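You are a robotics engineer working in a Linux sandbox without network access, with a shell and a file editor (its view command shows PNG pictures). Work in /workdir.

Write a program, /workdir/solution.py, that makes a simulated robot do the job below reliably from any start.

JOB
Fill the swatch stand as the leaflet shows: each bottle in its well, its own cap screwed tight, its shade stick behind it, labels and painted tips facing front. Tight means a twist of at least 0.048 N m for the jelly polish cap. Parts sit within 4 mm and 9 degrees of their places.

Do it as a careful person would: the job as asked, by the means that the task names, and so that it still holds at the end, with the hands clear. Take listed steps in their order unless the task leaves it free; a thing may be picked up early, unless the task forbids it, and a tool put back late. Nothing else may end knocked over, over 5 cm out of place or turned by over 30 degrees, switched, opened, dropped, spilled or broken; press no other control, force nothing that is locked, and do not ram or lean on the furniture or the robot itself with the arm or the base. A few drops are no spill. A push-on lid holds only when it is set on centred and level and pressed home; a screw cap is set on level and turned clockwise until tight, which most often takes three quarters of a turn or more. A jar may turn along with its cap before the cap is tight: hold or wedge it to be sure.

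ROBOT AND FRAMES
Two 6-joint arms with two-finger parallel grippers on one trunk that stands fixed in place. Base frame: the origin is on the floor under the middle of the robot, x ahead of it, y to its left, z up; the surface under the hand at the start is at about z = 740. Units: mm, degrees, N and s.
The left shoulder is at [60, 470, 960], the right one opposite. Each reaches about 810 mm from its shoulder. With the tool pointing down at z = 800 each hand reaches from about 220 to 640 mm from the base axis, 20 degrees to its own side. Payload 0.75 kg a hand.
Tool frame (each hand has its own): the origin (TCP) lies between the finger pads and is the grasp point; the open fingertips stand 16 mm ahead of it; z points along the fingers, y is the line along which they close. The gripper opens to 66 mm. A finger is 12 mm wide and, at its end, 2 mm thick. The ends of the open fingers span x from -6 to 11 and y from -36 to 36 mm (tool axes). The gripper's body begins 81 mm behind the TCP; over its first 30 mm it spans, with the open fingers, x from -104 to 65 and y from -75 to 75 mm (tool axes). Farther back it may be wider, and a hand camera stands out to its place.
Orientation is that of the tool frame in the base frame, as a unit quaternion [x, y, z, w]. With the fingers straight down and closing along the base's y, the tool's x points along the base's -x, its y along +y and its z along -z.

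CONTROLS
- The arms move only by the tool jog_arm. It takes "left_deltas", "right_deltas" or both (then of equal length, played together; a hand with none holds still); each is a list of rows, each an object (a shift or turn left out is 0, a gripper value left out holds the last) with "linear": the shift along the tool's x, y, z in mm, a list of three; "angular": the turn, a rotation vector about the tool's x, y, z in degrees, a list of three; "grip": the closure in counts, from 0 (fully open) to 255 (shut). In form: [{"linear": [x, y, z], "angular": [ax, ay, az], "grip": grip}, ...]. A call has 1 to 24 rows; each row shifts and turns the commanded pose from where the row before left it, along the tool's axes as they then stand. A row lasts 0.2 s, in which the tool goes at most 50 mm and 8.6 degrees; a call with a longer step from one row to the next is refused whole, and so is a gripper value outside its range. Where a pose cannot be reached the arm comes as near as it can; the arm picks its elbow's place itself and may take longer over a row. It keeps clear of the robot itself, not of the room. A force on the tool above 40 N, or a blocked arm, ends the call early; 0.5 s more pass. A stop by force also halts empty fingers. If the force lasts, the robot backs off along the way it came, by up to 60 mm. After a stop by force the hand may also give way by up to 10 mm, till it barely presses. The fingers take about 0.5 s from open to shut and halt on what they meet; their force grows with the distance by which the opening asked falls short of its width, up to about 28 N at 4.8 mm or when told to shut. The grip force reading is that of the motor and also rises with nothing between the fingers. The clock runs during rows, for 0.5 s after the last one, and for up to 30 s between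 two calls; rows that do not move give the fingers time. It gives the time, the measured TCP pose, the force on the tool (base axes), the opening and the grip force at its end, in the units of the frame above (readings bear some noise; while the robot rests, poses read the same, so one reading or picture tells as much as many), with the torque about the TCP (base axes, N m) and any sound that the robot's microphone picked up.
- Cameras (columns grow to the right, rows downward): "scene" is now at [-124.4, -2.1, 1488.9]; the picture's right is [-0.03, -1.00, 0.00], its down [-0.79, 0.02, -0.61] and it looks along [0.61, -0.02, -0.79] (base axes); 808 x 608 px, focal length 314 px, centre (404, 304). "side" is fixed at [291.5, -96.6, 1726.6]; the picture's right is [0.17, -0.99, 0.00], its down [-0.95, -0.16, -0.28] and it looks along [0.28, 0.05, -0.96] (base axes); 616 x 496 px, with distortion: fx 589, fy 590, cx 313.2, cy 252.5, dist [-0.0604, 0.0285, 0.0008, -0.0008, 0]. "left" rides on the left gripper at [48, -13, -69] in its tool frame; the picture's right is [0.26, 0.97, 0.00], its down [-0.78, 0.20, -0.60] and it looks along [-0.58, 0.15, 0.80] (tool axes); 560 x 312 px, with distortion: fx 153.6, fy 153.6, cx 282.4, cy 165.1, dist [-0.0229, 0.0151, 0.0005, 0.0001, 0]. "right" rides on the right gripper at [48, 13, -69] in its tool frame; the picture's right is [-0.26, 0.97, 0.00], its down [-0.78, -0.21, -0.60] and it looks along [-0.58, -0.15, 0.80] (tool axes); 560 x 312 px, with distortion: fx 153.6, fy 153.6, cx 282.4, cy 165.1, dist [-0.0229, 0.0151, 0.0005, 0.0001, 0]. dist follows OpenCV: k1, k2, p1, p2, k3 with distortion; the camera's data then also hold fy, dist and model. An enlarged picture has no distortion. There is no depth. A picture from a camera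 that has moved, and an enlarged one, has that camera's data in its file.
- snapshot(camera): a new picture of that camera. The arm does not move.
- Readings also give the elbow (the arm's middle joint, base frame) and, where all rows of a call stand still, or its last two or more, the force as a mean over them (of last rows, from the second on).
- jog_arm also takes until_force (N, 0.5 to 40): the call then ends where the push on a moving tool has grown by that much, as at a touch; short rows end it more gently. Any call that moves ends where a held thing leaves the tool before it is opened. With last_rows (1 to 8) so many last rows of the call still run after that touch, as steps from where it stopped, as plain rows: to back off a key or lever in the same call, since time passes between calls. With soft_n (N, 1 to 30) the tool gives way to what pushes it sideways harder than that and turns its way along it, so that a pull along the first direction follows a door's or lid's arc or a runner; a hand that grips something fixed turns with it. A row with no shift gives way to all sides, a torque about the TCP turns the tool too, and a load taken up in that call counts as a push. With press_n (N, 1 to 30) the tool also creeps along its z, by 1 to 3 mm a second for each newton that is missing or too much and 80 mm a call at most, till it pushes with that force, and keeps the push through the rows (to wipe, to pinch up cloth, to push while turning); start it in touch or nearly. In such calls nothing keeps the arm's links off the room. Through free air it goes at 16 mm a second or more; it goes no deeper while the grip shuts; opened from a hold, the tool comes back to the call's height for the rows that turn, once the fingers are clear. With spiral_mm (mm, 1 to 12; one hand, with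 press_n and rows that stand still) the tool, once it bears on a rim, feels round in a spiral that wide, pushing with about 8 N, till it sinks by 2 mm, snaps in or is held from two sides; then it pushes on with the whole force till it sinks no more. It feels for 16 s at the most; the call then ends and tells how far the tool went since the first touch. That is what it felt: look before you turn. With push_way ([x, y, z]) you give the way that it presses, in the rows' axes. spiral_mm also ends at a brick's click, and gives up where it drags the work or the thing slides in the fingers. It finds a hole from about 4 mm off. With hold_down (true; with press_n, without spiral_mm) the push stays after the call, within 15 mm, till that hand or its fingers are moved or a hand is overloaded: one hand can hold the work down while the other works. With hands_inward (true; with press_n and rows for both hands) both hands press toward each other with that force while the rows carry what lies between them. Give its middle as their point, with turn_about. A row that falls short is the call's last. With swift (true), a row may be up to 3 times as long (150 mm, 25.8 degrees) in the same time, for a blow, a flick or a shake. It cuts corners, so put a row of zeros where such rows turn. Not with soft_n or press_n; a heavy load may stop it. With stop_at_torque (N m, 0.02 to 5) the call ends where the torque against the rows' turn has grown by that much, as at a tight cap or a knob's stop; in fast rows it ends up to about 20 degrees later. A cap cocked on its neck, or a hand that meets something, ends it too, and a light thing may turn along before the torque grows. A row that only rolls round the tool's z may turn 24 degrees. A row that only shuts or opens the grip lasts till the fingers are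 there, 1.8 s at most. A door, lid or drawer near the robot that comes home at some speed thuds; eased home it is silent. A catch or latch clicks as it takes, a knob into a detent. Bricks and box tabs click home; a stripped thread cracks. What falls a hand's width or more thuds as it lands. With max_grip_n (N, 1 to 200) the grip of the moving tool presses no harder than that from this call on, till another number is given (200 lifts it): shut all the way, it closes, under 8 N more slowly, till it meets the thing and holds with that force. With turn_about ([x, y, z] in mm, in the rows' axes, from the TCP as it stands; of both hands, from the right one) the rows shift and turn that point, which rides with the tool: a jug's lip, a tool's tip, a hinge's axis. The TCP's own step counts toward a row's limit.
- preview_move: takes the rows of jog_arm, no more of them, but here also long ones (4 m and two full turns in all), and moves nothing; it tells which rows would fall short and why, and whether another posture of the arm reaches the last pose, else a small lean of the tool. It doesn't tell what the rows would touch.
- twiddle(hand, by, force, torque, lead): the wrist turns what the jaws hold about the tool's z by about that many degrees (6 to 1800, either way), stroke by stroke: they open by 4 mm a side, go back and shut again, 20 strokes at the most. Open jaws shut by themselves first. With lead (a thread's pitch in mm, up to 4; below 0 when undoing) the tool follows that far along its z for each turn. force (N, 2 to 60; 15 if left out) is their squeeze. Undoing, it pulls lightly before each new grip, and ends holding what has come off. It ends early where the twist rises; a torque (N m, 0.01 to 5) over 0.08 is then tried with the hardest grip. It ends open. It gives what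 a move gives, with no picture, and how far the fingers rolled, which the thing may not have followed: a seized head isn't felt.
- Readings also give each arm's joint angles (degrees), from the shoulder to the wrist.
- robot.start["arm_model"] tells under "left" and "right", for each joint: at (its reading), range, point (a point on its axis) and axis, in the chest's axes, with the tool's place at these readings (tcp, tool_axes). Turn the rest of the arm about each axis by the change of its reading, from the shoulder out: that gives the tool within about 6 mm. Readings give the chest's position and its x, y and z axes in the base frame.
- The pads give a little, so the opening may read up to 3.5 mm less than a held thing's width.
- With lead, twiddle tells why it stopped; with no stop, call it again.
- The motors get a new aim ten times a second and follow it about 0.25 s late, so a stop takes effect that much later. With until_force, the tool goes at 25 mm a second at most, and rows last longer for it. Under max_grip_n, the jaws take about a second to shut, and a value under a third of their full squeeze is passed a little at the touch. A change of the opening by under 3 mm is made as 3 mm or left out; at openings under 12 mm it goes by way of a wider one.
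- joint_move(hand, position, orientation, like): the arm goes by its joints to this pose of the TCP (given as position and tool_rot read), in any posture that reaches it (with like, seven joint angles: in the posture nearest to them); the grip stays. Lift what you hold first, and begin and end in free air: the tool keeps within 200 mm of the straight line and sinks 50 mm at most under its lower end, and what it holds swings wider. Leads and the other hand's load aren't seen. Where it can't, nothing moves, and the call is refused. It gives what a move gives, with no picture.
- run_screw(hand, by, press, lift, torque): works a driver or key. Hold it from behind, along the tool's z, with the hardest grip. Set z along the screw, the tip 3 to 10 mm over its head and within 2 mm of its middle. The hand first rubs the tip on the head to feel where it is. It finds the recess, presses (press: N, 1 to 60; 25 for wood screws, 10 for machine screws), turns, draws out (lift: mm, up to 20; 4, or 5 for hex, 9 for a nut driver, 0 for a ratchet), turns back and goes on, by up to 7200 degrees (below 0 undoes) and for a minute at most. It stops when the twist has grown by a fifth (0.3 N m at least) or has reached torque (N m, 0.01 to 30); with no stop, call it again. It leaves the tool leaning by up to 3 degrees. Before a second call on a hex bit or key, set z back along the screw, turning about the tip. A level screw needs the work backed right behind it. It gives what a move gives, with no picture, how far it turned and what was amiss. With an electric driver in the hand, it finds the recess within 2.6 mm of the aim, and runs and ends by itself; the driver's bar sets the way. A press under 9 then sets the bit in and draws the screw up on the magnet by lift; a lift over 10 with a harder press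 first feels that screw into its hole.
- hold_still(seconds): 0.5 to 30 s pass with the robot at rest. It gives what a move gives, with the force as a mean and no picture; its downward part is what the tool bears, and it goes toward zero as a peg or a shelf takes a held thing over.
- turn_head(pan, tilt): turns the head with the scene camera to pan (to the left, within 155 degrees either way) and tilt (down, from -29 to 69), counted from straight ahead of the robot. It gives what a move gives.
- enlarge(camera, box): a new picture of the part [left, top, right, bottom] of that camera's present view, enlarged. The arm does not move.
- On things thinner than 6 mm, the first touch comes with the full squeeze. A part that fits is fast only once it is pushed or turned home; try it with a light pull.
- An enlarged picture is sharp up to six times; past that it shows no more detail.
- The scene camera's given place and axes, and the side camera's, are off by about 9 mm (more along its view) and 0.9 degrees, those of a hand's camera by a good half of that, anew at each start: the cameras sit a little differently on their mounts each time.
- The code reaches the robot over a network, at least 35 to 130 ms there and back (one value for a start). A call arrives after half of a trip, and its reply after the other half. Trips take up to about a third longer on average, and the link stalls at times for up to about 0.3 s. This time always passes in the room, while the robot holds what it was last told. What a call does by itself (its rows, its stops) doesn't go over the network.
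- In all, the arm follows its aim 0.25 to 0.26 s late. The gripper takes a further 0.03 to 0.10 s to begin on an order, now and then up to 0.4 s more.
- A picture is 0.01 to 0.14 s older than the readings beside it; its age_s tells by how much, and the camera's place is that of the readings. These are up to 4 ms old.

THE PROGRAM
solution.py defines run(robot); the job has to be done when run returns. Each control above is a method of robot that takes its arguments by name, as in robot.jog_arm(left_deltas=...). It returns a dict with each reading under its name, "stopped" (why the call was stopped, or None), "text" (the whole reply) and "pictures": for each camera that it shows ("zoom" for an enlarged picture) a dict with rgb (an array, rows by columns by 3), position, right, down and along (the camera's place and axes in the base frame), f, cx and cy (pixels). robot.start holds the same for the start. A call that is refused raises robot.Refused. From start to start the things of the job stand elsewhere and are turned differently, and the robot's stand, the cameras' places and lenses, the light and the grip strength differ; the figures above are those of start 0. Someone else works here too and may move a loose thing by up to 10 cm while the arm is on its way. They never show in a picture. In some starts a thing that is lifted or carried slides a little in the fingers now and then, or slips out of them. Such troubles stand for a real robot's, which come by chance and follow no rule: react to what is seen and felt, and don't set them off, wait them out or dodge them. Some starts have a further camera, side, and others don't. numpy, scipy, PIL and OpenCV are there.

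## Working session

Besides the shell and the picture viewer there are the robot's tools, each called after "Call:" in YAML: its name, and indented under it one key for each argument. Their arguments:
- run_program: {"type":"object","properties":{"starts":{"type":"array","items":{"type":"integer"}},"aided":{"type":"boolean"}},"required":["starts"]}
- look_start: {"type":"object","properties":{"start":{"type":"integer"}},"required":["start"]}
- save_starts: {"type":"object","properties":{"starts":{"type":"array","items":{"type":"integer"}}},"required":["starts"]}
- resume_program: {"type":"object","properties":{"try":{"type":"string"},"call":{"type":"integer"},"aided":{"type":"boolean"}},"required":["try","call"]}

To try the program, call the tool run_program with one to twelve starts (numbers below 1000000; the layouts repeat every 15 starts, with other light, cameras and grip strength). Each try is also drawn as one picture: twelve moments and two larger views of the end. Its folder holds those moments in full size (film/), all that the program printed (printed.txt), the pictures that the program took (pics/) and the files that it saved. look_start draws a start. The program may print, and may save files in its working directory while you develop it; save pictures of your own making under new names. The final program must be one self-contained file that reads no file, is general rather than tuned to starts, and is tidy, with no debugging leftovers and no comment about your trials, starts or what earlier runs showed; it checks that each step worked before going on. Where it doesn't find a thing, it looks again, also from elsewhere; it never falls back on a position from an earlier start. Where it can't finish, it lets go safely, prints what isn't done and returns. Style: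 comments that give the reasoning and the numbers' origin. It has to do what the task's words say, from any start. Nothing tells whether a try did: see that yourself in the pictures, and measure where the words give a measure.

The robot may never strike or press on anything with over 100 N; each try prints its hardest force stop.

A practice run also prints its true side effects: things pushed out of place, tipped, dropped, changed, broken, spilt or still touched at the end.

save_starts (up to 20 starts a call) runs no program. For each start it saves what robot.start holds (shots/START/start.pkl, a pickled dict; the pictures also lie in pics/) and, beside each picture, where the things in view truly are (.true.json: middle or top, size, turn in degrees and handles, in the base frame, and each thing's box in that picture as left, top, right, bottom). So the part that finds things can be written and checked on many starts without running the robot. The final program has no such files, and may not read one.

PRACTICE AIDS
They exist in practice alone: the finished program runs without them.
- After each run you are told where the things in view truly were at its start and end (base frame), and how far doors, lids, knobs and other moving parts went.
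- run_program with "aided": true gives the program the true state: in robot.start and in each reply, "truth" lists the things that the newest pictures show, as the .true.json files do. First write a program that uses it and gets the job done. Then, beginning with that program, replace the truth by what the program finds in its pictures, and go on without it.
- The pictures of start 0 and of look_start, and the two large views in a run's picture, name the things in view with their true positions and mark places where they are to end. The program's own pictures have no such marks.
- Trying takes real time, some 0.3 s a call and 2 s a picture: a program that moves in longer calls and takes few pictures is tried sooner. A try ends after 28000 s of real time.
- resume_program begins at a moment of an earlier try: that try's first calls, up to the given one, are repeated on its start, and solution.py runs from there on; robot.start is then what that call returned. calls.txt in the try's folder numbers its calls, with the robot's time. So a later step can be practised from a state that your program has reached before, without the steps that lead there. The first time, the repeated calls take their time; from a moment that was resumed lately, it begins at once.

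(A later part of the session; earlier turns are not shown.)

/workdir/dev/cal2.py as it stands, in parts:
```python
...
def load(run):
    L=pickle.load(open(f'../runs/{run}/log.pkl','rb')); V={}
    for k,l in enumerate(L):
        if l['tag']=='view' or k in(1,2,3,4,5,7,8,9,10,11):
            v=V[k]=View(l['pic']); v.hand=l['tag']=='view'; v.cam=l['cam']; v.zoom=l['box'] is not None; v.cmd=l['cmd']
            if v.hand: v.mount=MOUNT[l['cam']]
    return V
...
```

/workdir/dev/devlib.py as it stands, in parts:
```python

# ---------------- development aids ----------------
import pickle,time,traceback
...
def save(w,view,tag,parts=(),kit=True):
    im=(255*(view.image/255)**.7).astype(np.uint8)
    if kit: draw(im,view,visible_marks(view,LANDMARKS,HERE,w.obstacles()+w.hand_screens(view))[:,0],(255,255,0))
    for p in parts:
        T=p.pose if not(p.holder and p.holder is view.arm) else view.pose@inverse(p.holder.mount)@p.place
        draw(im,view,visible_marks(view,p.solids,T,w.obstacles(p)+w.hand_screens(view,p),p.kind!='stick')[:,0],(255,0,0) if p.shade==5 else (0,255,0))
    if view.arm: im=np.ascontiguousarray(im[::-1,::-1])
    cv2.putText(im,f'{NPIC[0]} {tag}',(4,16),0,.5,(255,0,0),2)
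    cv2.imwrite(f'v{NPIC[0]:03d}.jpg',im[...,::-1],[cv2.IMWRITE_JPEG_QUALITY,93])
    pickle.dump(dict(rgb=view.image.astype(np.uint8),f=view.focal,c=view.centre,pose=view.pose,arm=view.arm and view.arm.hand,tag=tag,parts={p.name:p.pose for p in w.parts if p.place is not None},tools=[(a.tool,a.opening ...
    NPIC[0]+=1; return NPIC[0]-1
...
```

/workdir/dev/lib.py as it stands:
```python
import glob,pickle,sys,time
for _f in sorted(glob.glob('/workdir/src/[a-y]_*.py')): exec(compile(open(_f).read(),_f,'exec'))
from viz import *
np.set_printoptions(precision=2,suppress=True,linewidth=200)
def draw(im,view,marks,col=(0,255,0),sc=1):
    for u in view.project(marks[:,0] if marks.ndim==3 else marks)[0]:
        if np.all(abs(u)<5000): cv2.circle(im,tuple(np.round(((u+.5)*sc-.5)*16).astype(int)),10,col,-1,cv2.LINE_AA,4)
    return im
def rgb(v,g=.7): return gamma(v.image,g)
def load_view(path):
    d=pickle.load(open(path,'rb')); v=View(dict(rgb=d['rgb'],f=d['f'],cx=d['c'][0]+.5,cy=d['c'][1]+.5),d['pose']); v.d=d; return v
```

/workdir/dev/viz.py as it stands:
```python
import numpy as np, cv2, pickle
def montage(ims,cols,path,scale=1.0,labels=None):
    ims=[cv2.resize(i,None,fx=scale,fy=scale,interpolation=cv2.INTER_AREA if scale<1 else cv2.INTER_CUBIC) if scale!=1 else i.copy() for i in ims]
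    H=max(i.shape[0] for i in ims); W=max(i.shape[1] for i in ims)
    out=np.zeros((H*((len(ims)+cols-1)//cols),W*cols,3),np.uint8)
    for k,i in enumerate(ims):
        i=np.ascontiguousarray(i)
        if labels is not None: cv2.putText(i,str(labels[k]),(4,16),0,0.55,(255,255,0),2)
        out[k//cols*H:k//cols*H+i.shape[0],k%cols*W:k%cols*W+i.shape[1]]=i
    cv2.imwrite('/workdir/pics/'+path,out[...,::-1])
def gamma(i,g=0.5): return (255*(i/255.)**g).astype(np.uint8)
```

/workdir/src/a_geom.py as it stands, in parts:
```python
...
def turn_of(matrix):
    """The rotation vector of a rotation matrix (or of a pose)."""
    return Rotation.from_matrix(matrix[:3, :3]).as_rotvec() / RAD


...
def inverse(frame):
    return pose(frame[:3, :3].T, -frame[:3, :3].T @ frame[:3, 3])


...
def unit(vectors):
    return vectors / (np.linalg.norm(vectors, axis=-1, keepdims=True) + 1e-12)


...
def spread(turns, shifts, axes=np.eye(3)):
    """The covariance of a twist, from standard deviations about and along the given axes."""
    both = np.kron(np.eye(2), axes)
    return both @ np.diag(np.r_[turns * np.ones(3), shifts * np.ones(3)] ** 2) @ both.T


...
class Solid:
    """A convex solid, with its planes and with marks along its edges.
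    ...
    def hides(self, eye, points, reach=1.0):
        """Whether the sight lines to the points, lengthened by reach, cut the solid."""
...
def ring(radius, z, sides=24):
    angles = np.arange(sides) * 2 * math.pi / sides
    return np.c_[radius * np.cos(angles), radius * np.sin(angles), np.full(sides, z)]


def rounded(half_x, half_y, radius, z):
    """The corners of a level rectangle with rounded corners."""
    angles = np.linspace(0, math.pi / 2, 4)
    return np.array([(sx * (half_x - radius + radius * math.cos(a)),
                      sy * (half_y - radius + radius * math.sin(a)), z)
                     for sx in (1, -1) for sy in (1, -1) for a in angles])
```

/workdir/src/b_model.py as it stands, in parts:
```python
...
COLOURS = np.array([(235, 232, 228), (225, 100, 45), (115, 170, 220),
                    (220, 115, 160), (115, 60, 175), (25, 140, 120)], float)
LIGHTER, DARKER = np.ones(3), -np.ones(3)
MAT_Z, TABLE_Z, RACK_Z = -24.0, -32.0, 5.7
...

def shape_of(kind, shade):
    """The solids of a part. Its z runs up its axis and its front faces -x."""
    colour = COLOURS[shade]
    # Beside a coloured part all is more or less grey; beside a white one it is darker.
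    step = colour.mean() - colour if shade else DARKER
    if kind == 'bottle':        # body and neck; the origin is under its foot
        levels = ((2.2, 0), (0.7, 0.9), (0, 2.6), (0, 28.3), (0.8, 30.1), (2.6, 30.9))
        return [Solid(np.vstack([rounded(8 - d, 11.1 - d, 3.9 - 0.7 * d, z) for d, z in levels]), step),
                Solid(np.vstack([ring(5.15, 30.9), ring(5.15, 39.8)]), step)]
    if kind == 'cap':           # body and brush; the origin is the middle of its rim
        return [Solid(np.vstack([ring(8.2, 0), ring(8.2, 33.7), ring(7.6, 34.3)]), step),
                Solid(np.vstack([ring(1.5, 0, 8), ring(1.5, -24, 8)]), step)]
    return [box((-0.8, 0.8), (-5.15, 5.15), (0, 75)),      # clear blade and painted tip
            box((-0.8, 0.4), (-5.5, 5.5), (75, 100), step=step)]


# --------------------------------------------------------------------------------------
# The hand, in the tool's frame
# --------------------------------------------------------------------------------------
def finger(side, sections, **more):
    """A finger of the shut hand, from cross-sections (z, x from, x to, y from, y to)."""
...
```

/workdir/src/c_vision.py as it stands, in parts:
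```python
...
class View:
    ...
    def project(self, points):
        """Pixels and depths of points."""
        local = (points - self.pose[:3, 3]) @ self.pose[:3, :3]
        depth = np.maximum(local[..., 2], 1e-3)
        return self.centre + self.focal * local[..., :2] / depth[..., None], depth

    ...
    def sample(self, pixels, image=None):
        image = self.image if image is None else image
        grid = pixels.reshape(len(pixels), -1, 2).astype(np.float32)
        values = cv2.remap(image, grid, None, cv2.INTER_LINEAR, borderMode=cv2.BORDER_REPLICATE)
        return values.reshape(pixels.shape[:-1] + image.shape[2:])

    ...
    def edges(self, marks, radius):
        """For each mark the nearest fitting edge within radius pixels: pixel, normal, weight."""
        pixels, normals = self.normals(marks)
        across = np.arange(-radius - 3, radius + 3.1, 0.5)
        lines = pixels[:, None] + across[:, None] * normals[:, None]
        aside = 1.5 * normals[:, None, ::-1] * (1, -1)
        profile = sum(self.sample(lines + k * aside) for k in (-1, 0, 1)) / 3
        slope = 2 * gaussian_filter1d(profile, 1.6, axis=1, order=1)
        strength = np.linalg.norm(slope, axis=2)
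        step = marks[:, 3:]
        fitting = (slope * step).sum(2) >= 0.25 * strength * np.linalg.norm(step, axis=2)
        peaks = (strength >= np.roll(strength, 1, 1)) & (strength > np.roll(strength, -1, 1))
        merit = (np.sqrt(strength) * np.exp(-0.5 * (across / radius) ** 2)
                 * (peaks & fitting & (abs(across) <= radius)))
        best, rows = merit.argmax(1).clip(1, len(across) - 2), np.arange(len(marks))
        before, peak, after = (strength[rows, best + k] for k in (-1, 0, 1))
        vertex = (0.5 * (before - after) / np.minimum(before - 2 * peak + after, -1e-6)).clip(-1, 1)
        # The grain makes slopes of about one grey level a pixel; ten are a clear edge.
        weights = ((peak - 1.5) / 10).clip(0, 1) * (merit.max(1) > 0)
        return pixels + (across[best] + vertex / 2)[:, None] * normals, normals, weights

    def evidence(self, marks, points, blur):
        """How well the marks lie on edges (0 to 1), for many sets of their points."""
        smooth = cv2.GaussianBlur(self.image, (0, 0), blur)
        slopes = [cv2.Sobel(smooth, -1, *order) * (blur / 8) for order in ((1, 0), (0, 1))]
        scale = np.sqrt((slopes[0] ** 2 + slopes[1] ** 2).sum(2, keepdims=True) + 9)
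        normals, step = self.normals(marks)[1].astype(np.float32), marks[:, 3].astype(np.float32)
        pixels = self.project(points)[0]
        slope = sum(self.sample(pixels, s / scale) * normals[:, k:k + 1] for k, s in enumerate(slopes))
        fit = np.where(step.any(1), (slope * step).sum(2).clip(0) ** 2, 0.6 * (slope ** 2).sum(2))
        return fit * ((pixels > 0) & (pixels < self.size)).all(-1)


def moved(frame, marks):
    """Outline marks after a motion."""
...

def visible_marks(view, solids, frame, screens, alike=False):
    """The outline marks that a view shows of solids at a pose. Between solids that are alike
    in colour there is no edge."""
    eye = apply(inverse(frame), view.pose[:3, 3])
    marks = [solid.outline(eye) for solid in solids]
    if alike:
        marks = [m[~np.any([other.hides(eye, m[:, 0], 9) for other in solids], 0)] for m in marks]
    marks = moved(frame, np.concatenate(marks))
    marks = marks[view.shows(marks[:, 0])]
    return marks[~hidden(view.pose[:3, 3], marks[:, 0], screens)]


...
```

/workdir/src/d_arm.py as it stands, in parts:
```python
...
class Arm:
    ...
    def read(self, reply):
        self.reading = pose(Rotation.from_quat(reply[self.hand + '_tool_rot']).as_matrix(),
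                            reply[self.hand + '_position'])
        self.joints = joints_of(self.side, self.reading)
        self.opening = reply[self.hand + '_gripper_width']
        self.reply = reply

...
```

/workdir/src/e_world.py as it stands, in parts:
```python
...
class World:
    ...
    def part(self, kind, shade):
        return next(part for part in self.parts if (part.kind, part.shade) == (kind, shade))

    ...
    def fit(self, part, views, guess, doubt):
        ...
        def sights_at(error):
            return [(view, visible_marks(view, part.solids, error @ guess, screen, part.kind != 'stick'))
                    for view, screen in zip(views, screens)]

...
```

View /workdir/pics/a.png

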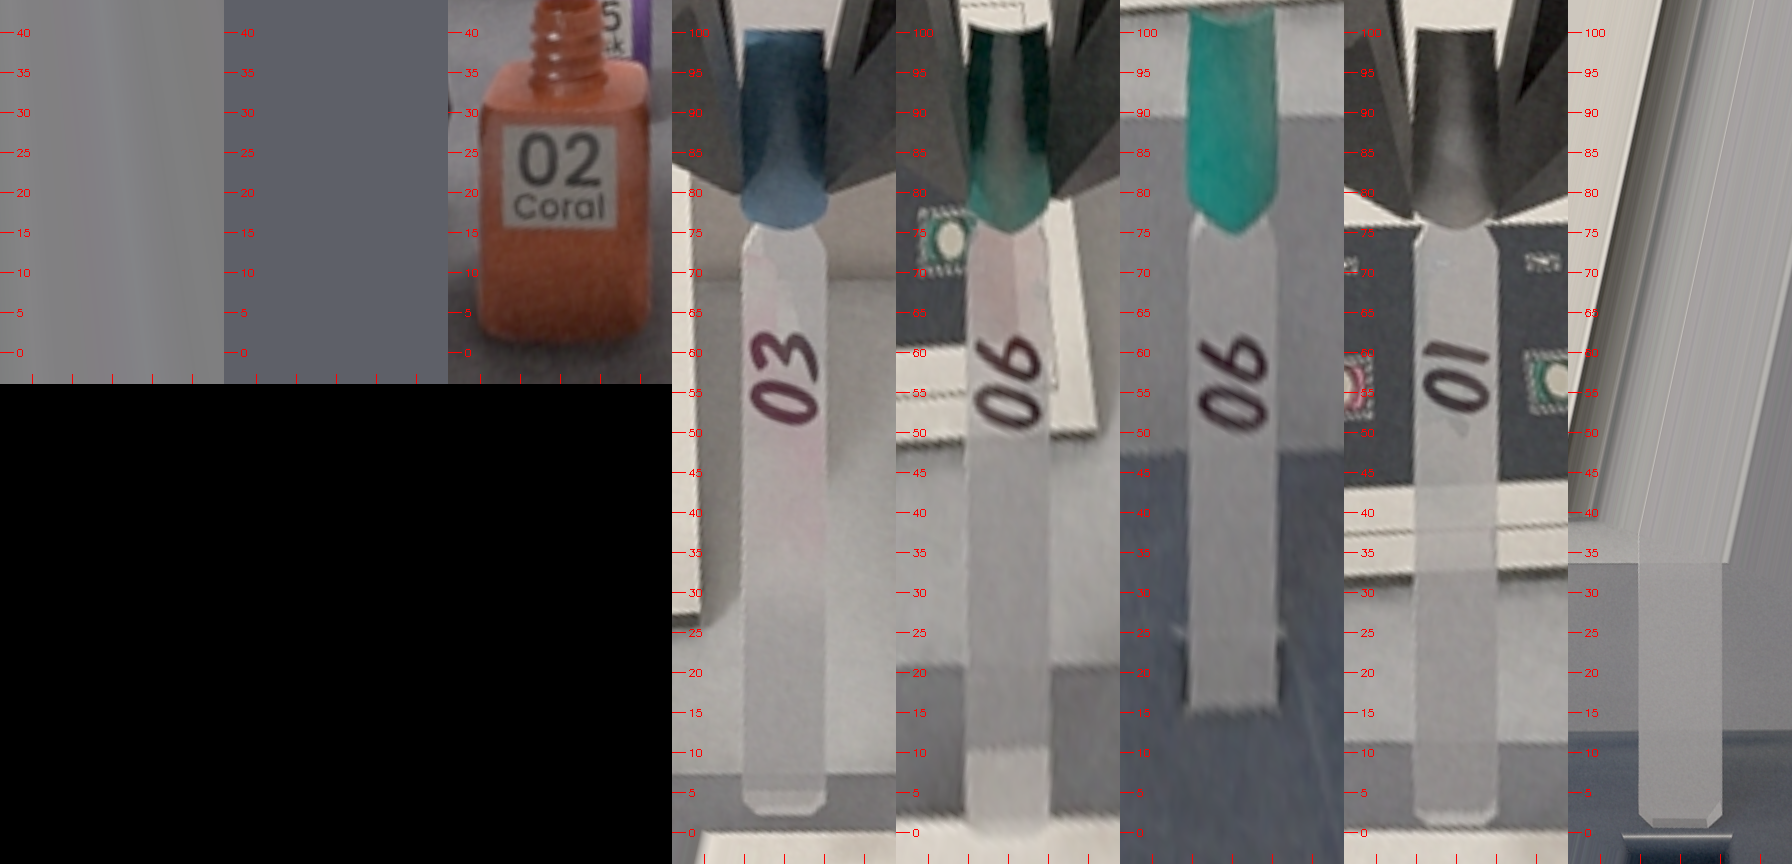

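```bash
cd /workdir; python - <<'E'
s=open('src/b_model.py').read()
a=s.index('def shape_of'); b=s.index('# ------',a)
s=s[:a]+'''def shape_of(kind, shade):
    """The solids of a part. Its z runs up its axis and its front faces -x."""
    # Beside a coloured part all is more or less grey; beside a white one any edge counts.
    step = -HUES[shade]
    if kind == 'bottle':        # body and neck; the origin is under its foot
        levels = ((2.2, 0), (0.7, 0.9), (0, 2.6), (0, 28.3), (0.8, 30.1), (2.6, 30.9))
        return [Solid(np.vstack([rounded(8 - d, 11.1 - d, 3.9 - 0.7 * d, z) for d, z in levels]), step),
                Solid(np.vstack([ring(5.15, 30.5), ring(5.15, 39.8)]), step)]
    if kind == 'cap':           # body and brush; the origin is the middle of its rim
        return [Solid(np.vstack([ring(8.2, 0), ring(8.2, 33.7), ring(7.6, 34.3)]), step),
                Solid(np.vstack([ring(1.5, 0.4, 8), ring(1.5, -24, 8)]), step)]
    # A clear blade with a chamfered foot, and the two halves of the arched, painted tip.
    blade = [(x, side * y, z) for x in (-0.7, 0.7) for side in (1, -1)
             for y, z in ((3.7, 0), (5.15, 1.6), (5.15, 72.5), (2.5, 77))]
    arch = ((-1.5, -0.3, 75.3), (-1.2, 2, 75.6), (-0.1, 4.2, 76.8), (0.9, 5.4, 78.7))
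    return [Solid(blade)] + [Solid([(x + d, side * y, z) for x, y, low in arch for d in (0, 0.5)
                                    for z in (low, 100)], step, 1) for side in (1, -1)]


'''+s[b:]
s=s.replace("LIGHTER, DARKER =","HUES = unit(COLOURS - COLOURS.mean(1, keepdims=True)) * (np.arange(6) > 0)[:, None]\nLIGHTER, DARKER =")
open('src/b_model.py','w').write(s)
s=open('src/c_vision.py').read()
s=s.replace('''        strength = np.linalg.norm(slope, axis=2)
        step = marks[:, 3:]
        fitting = (slope * step).sum(2) >= 0.25 * strength * np.linalg.norm(step, axis=2)
''','''        step = marks[:, 3:]
        strength = np.where(step.any(2), (slope * step).sum(2).clip(0), np.linalg.norm(slope, axis=2))
''').replace("(peaks & fitting & (abs(across) <= radius))","(peaks & (abs(across) <= radius))")
a=s.index("        smooth = cv2.GaussianBlur"); b=s.index("        return fit * ((pixels")
s=s[:a]+'''        smooth = cv2.GaussianBlur(self.image, (0, 0), blur)
        pixels, steps = self.project(points)[0], marks[:, 3]
        normals, fit = self.normals(marks)[1], np.zeros(points.shape[:2])
        for step in np.unique(steps, axis=0):
            chosen = (steps == step).all(1)
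            channel = smooth @ (step if step.any() else unit(LIGHTER)).astype(np.float32)
            slopes = np.dstack([cv2.Sobel(channel, -1, *order) * (blur / 8) for order in ((1, 0), (0, 1))])
            slopes /= np.sqrt((slopes ** 2).sum(2, keepdims=True) + 9)
            slope = (self.sample(pixels[:, chosen], slopes) * normals[chosen]).sum(2)
            fit[:, chosen] = slope.clip(0) ** 2 if step.any() else 0.6 * slope ** 2
'''+s[b:]
s=s.replace('''def visible_marks(view, solids, frame, screens, alike=False):''','''def visible_marks(view, solids, frame, screens, alike=False):''')
s=s.replace("marks = [m[~np.any([other.hides(eye, m[:, 0], 9) for other in solids], 0)] for m in marks]",
"marks = [m[~np.any([other.hides(eye, m[:, 0], 9 if (other.step == solid.step).all() else 1)\n                            for other in solids], 0)] for solid, m in zip(solids, marks)]")
open('src/c_vision.py','w').write(s)
s=open('src/e_world.py').read()
s=s.replace("screen, part.kind != 'stick')","screen, True)")
open('src/e_world.py','w').write(s)
E
sed -i "s/p.kind!='stick')\[:,0\]/True)[:,0]/" dev/devlib.py
cd dev; cat > s2.py <<'E'
from lib import *
class Fake:
    start=pickle.load(open('../shots/0/start.pkl','rb'))
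def world_of(v):
    w=World(Fake)
    for p in w.parts: p.place=v.d['parts'].get(p.name)
    for a,(t,o,m) in zip(w.arms,v.d['tools']):
        a.base=t@inverse(a.tool); a.opening=o; a.mount=m
    v.arm={'left':w.arms[0],'right':w.arms[1],None:None}[v.d['arm']]
    return w
if __name__=='__main__':
  for run,items in (('014_start2',[(5,2,-22),(6,2,-22),(8,2,7),(12,2,-1),(14,2,0),(20,2,-9),(22,2,-18),(23,5,-22),(24,5,-22),(26,5,9),(28,5,-1),(30,5,-8),(32,5,-18),(33,0,-22),(34,0,-22),(36,0,10),(38,0,2),(40,0,-5),(42,0,-18)]),):
    for k,s,z in items:
        v=load_view(f'../runs/{run}/v{k:03d}.pkl'); w=world_of(v); p=w.part('stick',s); g=p.place
        T,d,sh=w.fit(p,[v],g,spread((1,2,1),(1.5,1,2.5))); print(k,v.d['tag'],'%.2f'%sh,g[:3,3],T[:3,3],z,turn_of(T),np.sqrt(np.diag(d)))
  for run,ks,kind,s in (('012_start2',range(5,16),'cap',2),('011_start2',range(27,38),'bottle',2),('011_start2',range(9,16),'bottle',0)):
    print(run,kind,s,end=' ')
    for k in ks:
        v=load_view(f'../runs/{run}/v{k:03d}.pkl'); w=world_of(v); p=w.part(kind,s); g=p.place
        T,d,sh=w.fit(p,[v],g,spread((1,2,1),(1.5,1,2.5))); print('|',v.d['tag'],'%.2f'%sh,(T[:3,3]-g[:3,3]).round(1),end=' ')
    print()
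E
python s2.py
```

```text
5 pre 0.95 [  84.6  -281.15  -21.78] [  83.67 -280.91  -20.95] -22 [ 0.17 -2.08 -0.1 ] [0.24 1.39 0.99 0.61 0.1  0.31]
6 at 0.94 [  84.44 -280.9   -21.79] [  83.82 -280.76  -21.24] -22 [ 0.2  -2.87 -0.04] [0.18 1.32 0.99 0.59 0.08 0.13]
8 lifted 0.78 [  83.64 -280.64    8.84] [  83.25 -280.6     9.13] 7 [ 0.65 -2.68  0.19] [0.13 0.48 0.97 0.55 0.08 0.14]
12 hover 0.84 [44.99 23.06  1.45] [45.14 23.04  1.18] -1 [-0.17 -0.95  0.25] [0.12 0.47 0.95 0.55 0.08 0.14]
14 in 0.85 [46.52 22.9   2.08] [45.9  22.96  1.69] 0 [ 0.11  0.02 -0.15] [0.12 0.47 0.97 0.52 0.08 0.13]
20 in 0.86 [42.91 22.78 -7.15] [42.14 22.86 -7.56] -9 [-0.15  1.49 -0.07] [0.17 1.14 0.99 0.54 0.08 0.13]
22 left 0.92 [ 44.48  22.86 -16.15] [ 42.9   23.14 -15.71] -18 [0.09 1.65 0.4 ] [0.22 1.4  0.98 0.55 0.08 0.37]
23 pre 0.88 [  84.79 -238.35  -22.04] [  85.87 -238.52  -21.65] -22 [-0.09 -3.55 -0.08] [0.21 1.12 0.97 0.64 0.11 0.84]
24 at 0.85 [  84.87 -238.18  -22.03] [  84.84 -238.25  -21.85] -22 [ 0.04 -2.58 -0.08] [0.23 1.32 0.98 0.68 0.11 0.7 ]
26 lifted 0.79 [  86.82 -238.     10.17] [  86.51 -237.94   10.39] 9 [-0.35 -4.21 -0.43] [0.15 0.4  0.96 0.71 0.11 0.7 ]
28 hover 0.79 [  44.37 -115.31    1.02] [  44.05 -115.28    1.34] -1 [ 0.07 -0.36  0.05] [0.15 0.4  0.96 0.72 0.12 0.74]
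30 in 0.78 [  44.71 -115.5    -5.93] [  44.06 -115.38   -5.27] -8 [ 0.36  0.11 -0.54] [0.23 1.35 0.99 0.73 0.12 0.89]
32 left 0.99 [  47.26 -114.96  -21.69] [  44.82 -114.65  -18.2 ] -18 [ 0.07 -0.72 -0.36] [0.17 0.85 0.96 0.56 0.1  0.95]
33 pre 0.88 [  84.54 -195.37  -21.85] [  83.27 -195.1   -20.23] -22 [ 0.2  -2.54 -0.1 ] [0.18 1.26 0.98 0.66 0.09 0.44]
34 at 0.92 [  84.41 -195.35  -21.95] [  84.24 -195.2   -21.73] -22 [-0.02 -2.97 -0.09] [0.18 1.3  0.98 0.61 0.09 0.21]
36 lifted 0.95 [  84.14 -194.84   10.79] [  83.83 -194.75   10.98] 10 [-0.32 -3.65 -0.21] [0.1  0.44 0.96 0.54 0.07 0.19]
38 hover 0.94 [ 44.42 -22.91   3.18] [ 44.37 -22.88   3.08] 2 [ 0.13  0.05 -0.23] [0.09 0.45 0.95 0.57 0.08 0.21]
40 in 0.92 [ 43.58 -22.89  -3.05] [ 42.76 -22.75  -3.48] -5 [ 0.33  1.18 -0.48] [0.15 1.1  0.98 0.57 0.08 0.22]
42 left 0.97 [ 44.97 -23.13 -17.03] [ 43.71 -22.9  -15.53] -18 [-0.07  1.18  0.11] [0.17 1.17 0.97 0.56 0.08 0.47]
012_start2 cap 2 | pre 0.94 [ 0.6  0.2 -0.4] | at 0.81 [ 0.9  0.2 -0.1] | shut 0.65 [0.3 0.2 1. ] | lifted 0.60 [-0.4 -0.2  0.6] | over 0.66 [-0.1 -0.2  0.4] | hover 0.55 [-0.2 -0.6  0.6] | hover 0.59 [-0.1 -0.5  0.5] | hover 0.62 [-0.1 -0.5  0.7] | hover 0.62 [-0.2 -0.5  0.7] | hover 0.59 [-0.2 -0.5  0.7] | on 0.58 [-0.6 -0.8  0.9] 
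011_start2 bottle 2 | left 0.00 [0. 0. 0.] | pre 0.88 [-1.1  0.   0.2] | at 0.51 [ 0.  -0.9  1. ] | shut 0.47 [0.1 0.7 0. ] | lifted 0.79 [-1. -0.  0.] | over 0.75 [ 0.3  0.2 -0.1] | hover 0.78 [-0.8 -0.1  0.6] | hover 0.74 [-0.8 -0.1  0. ] | hover 0.73 [-0.7 -0.  -0.1] | in 0.55 [0.1 0.2 0.2] | left 0.91 [-0.4 -0.1  1.4] 
011_start2 bottle 0 | pre 0.92 [-0.4 -0.1  0.5] | at 0.93 [ 0.1  0.1 -0.1] | shut 0.88 [ 0.1  0.  -0.1] | lifted 0.91 [ 0.4  0.1 -0.7] | over 0.90 [ 0.4  0.  -0.5] | hover 0.89 [ 0.2 -0.  -0.2] | hover 0.92 [ 0.1  0.  -0.1] 
```

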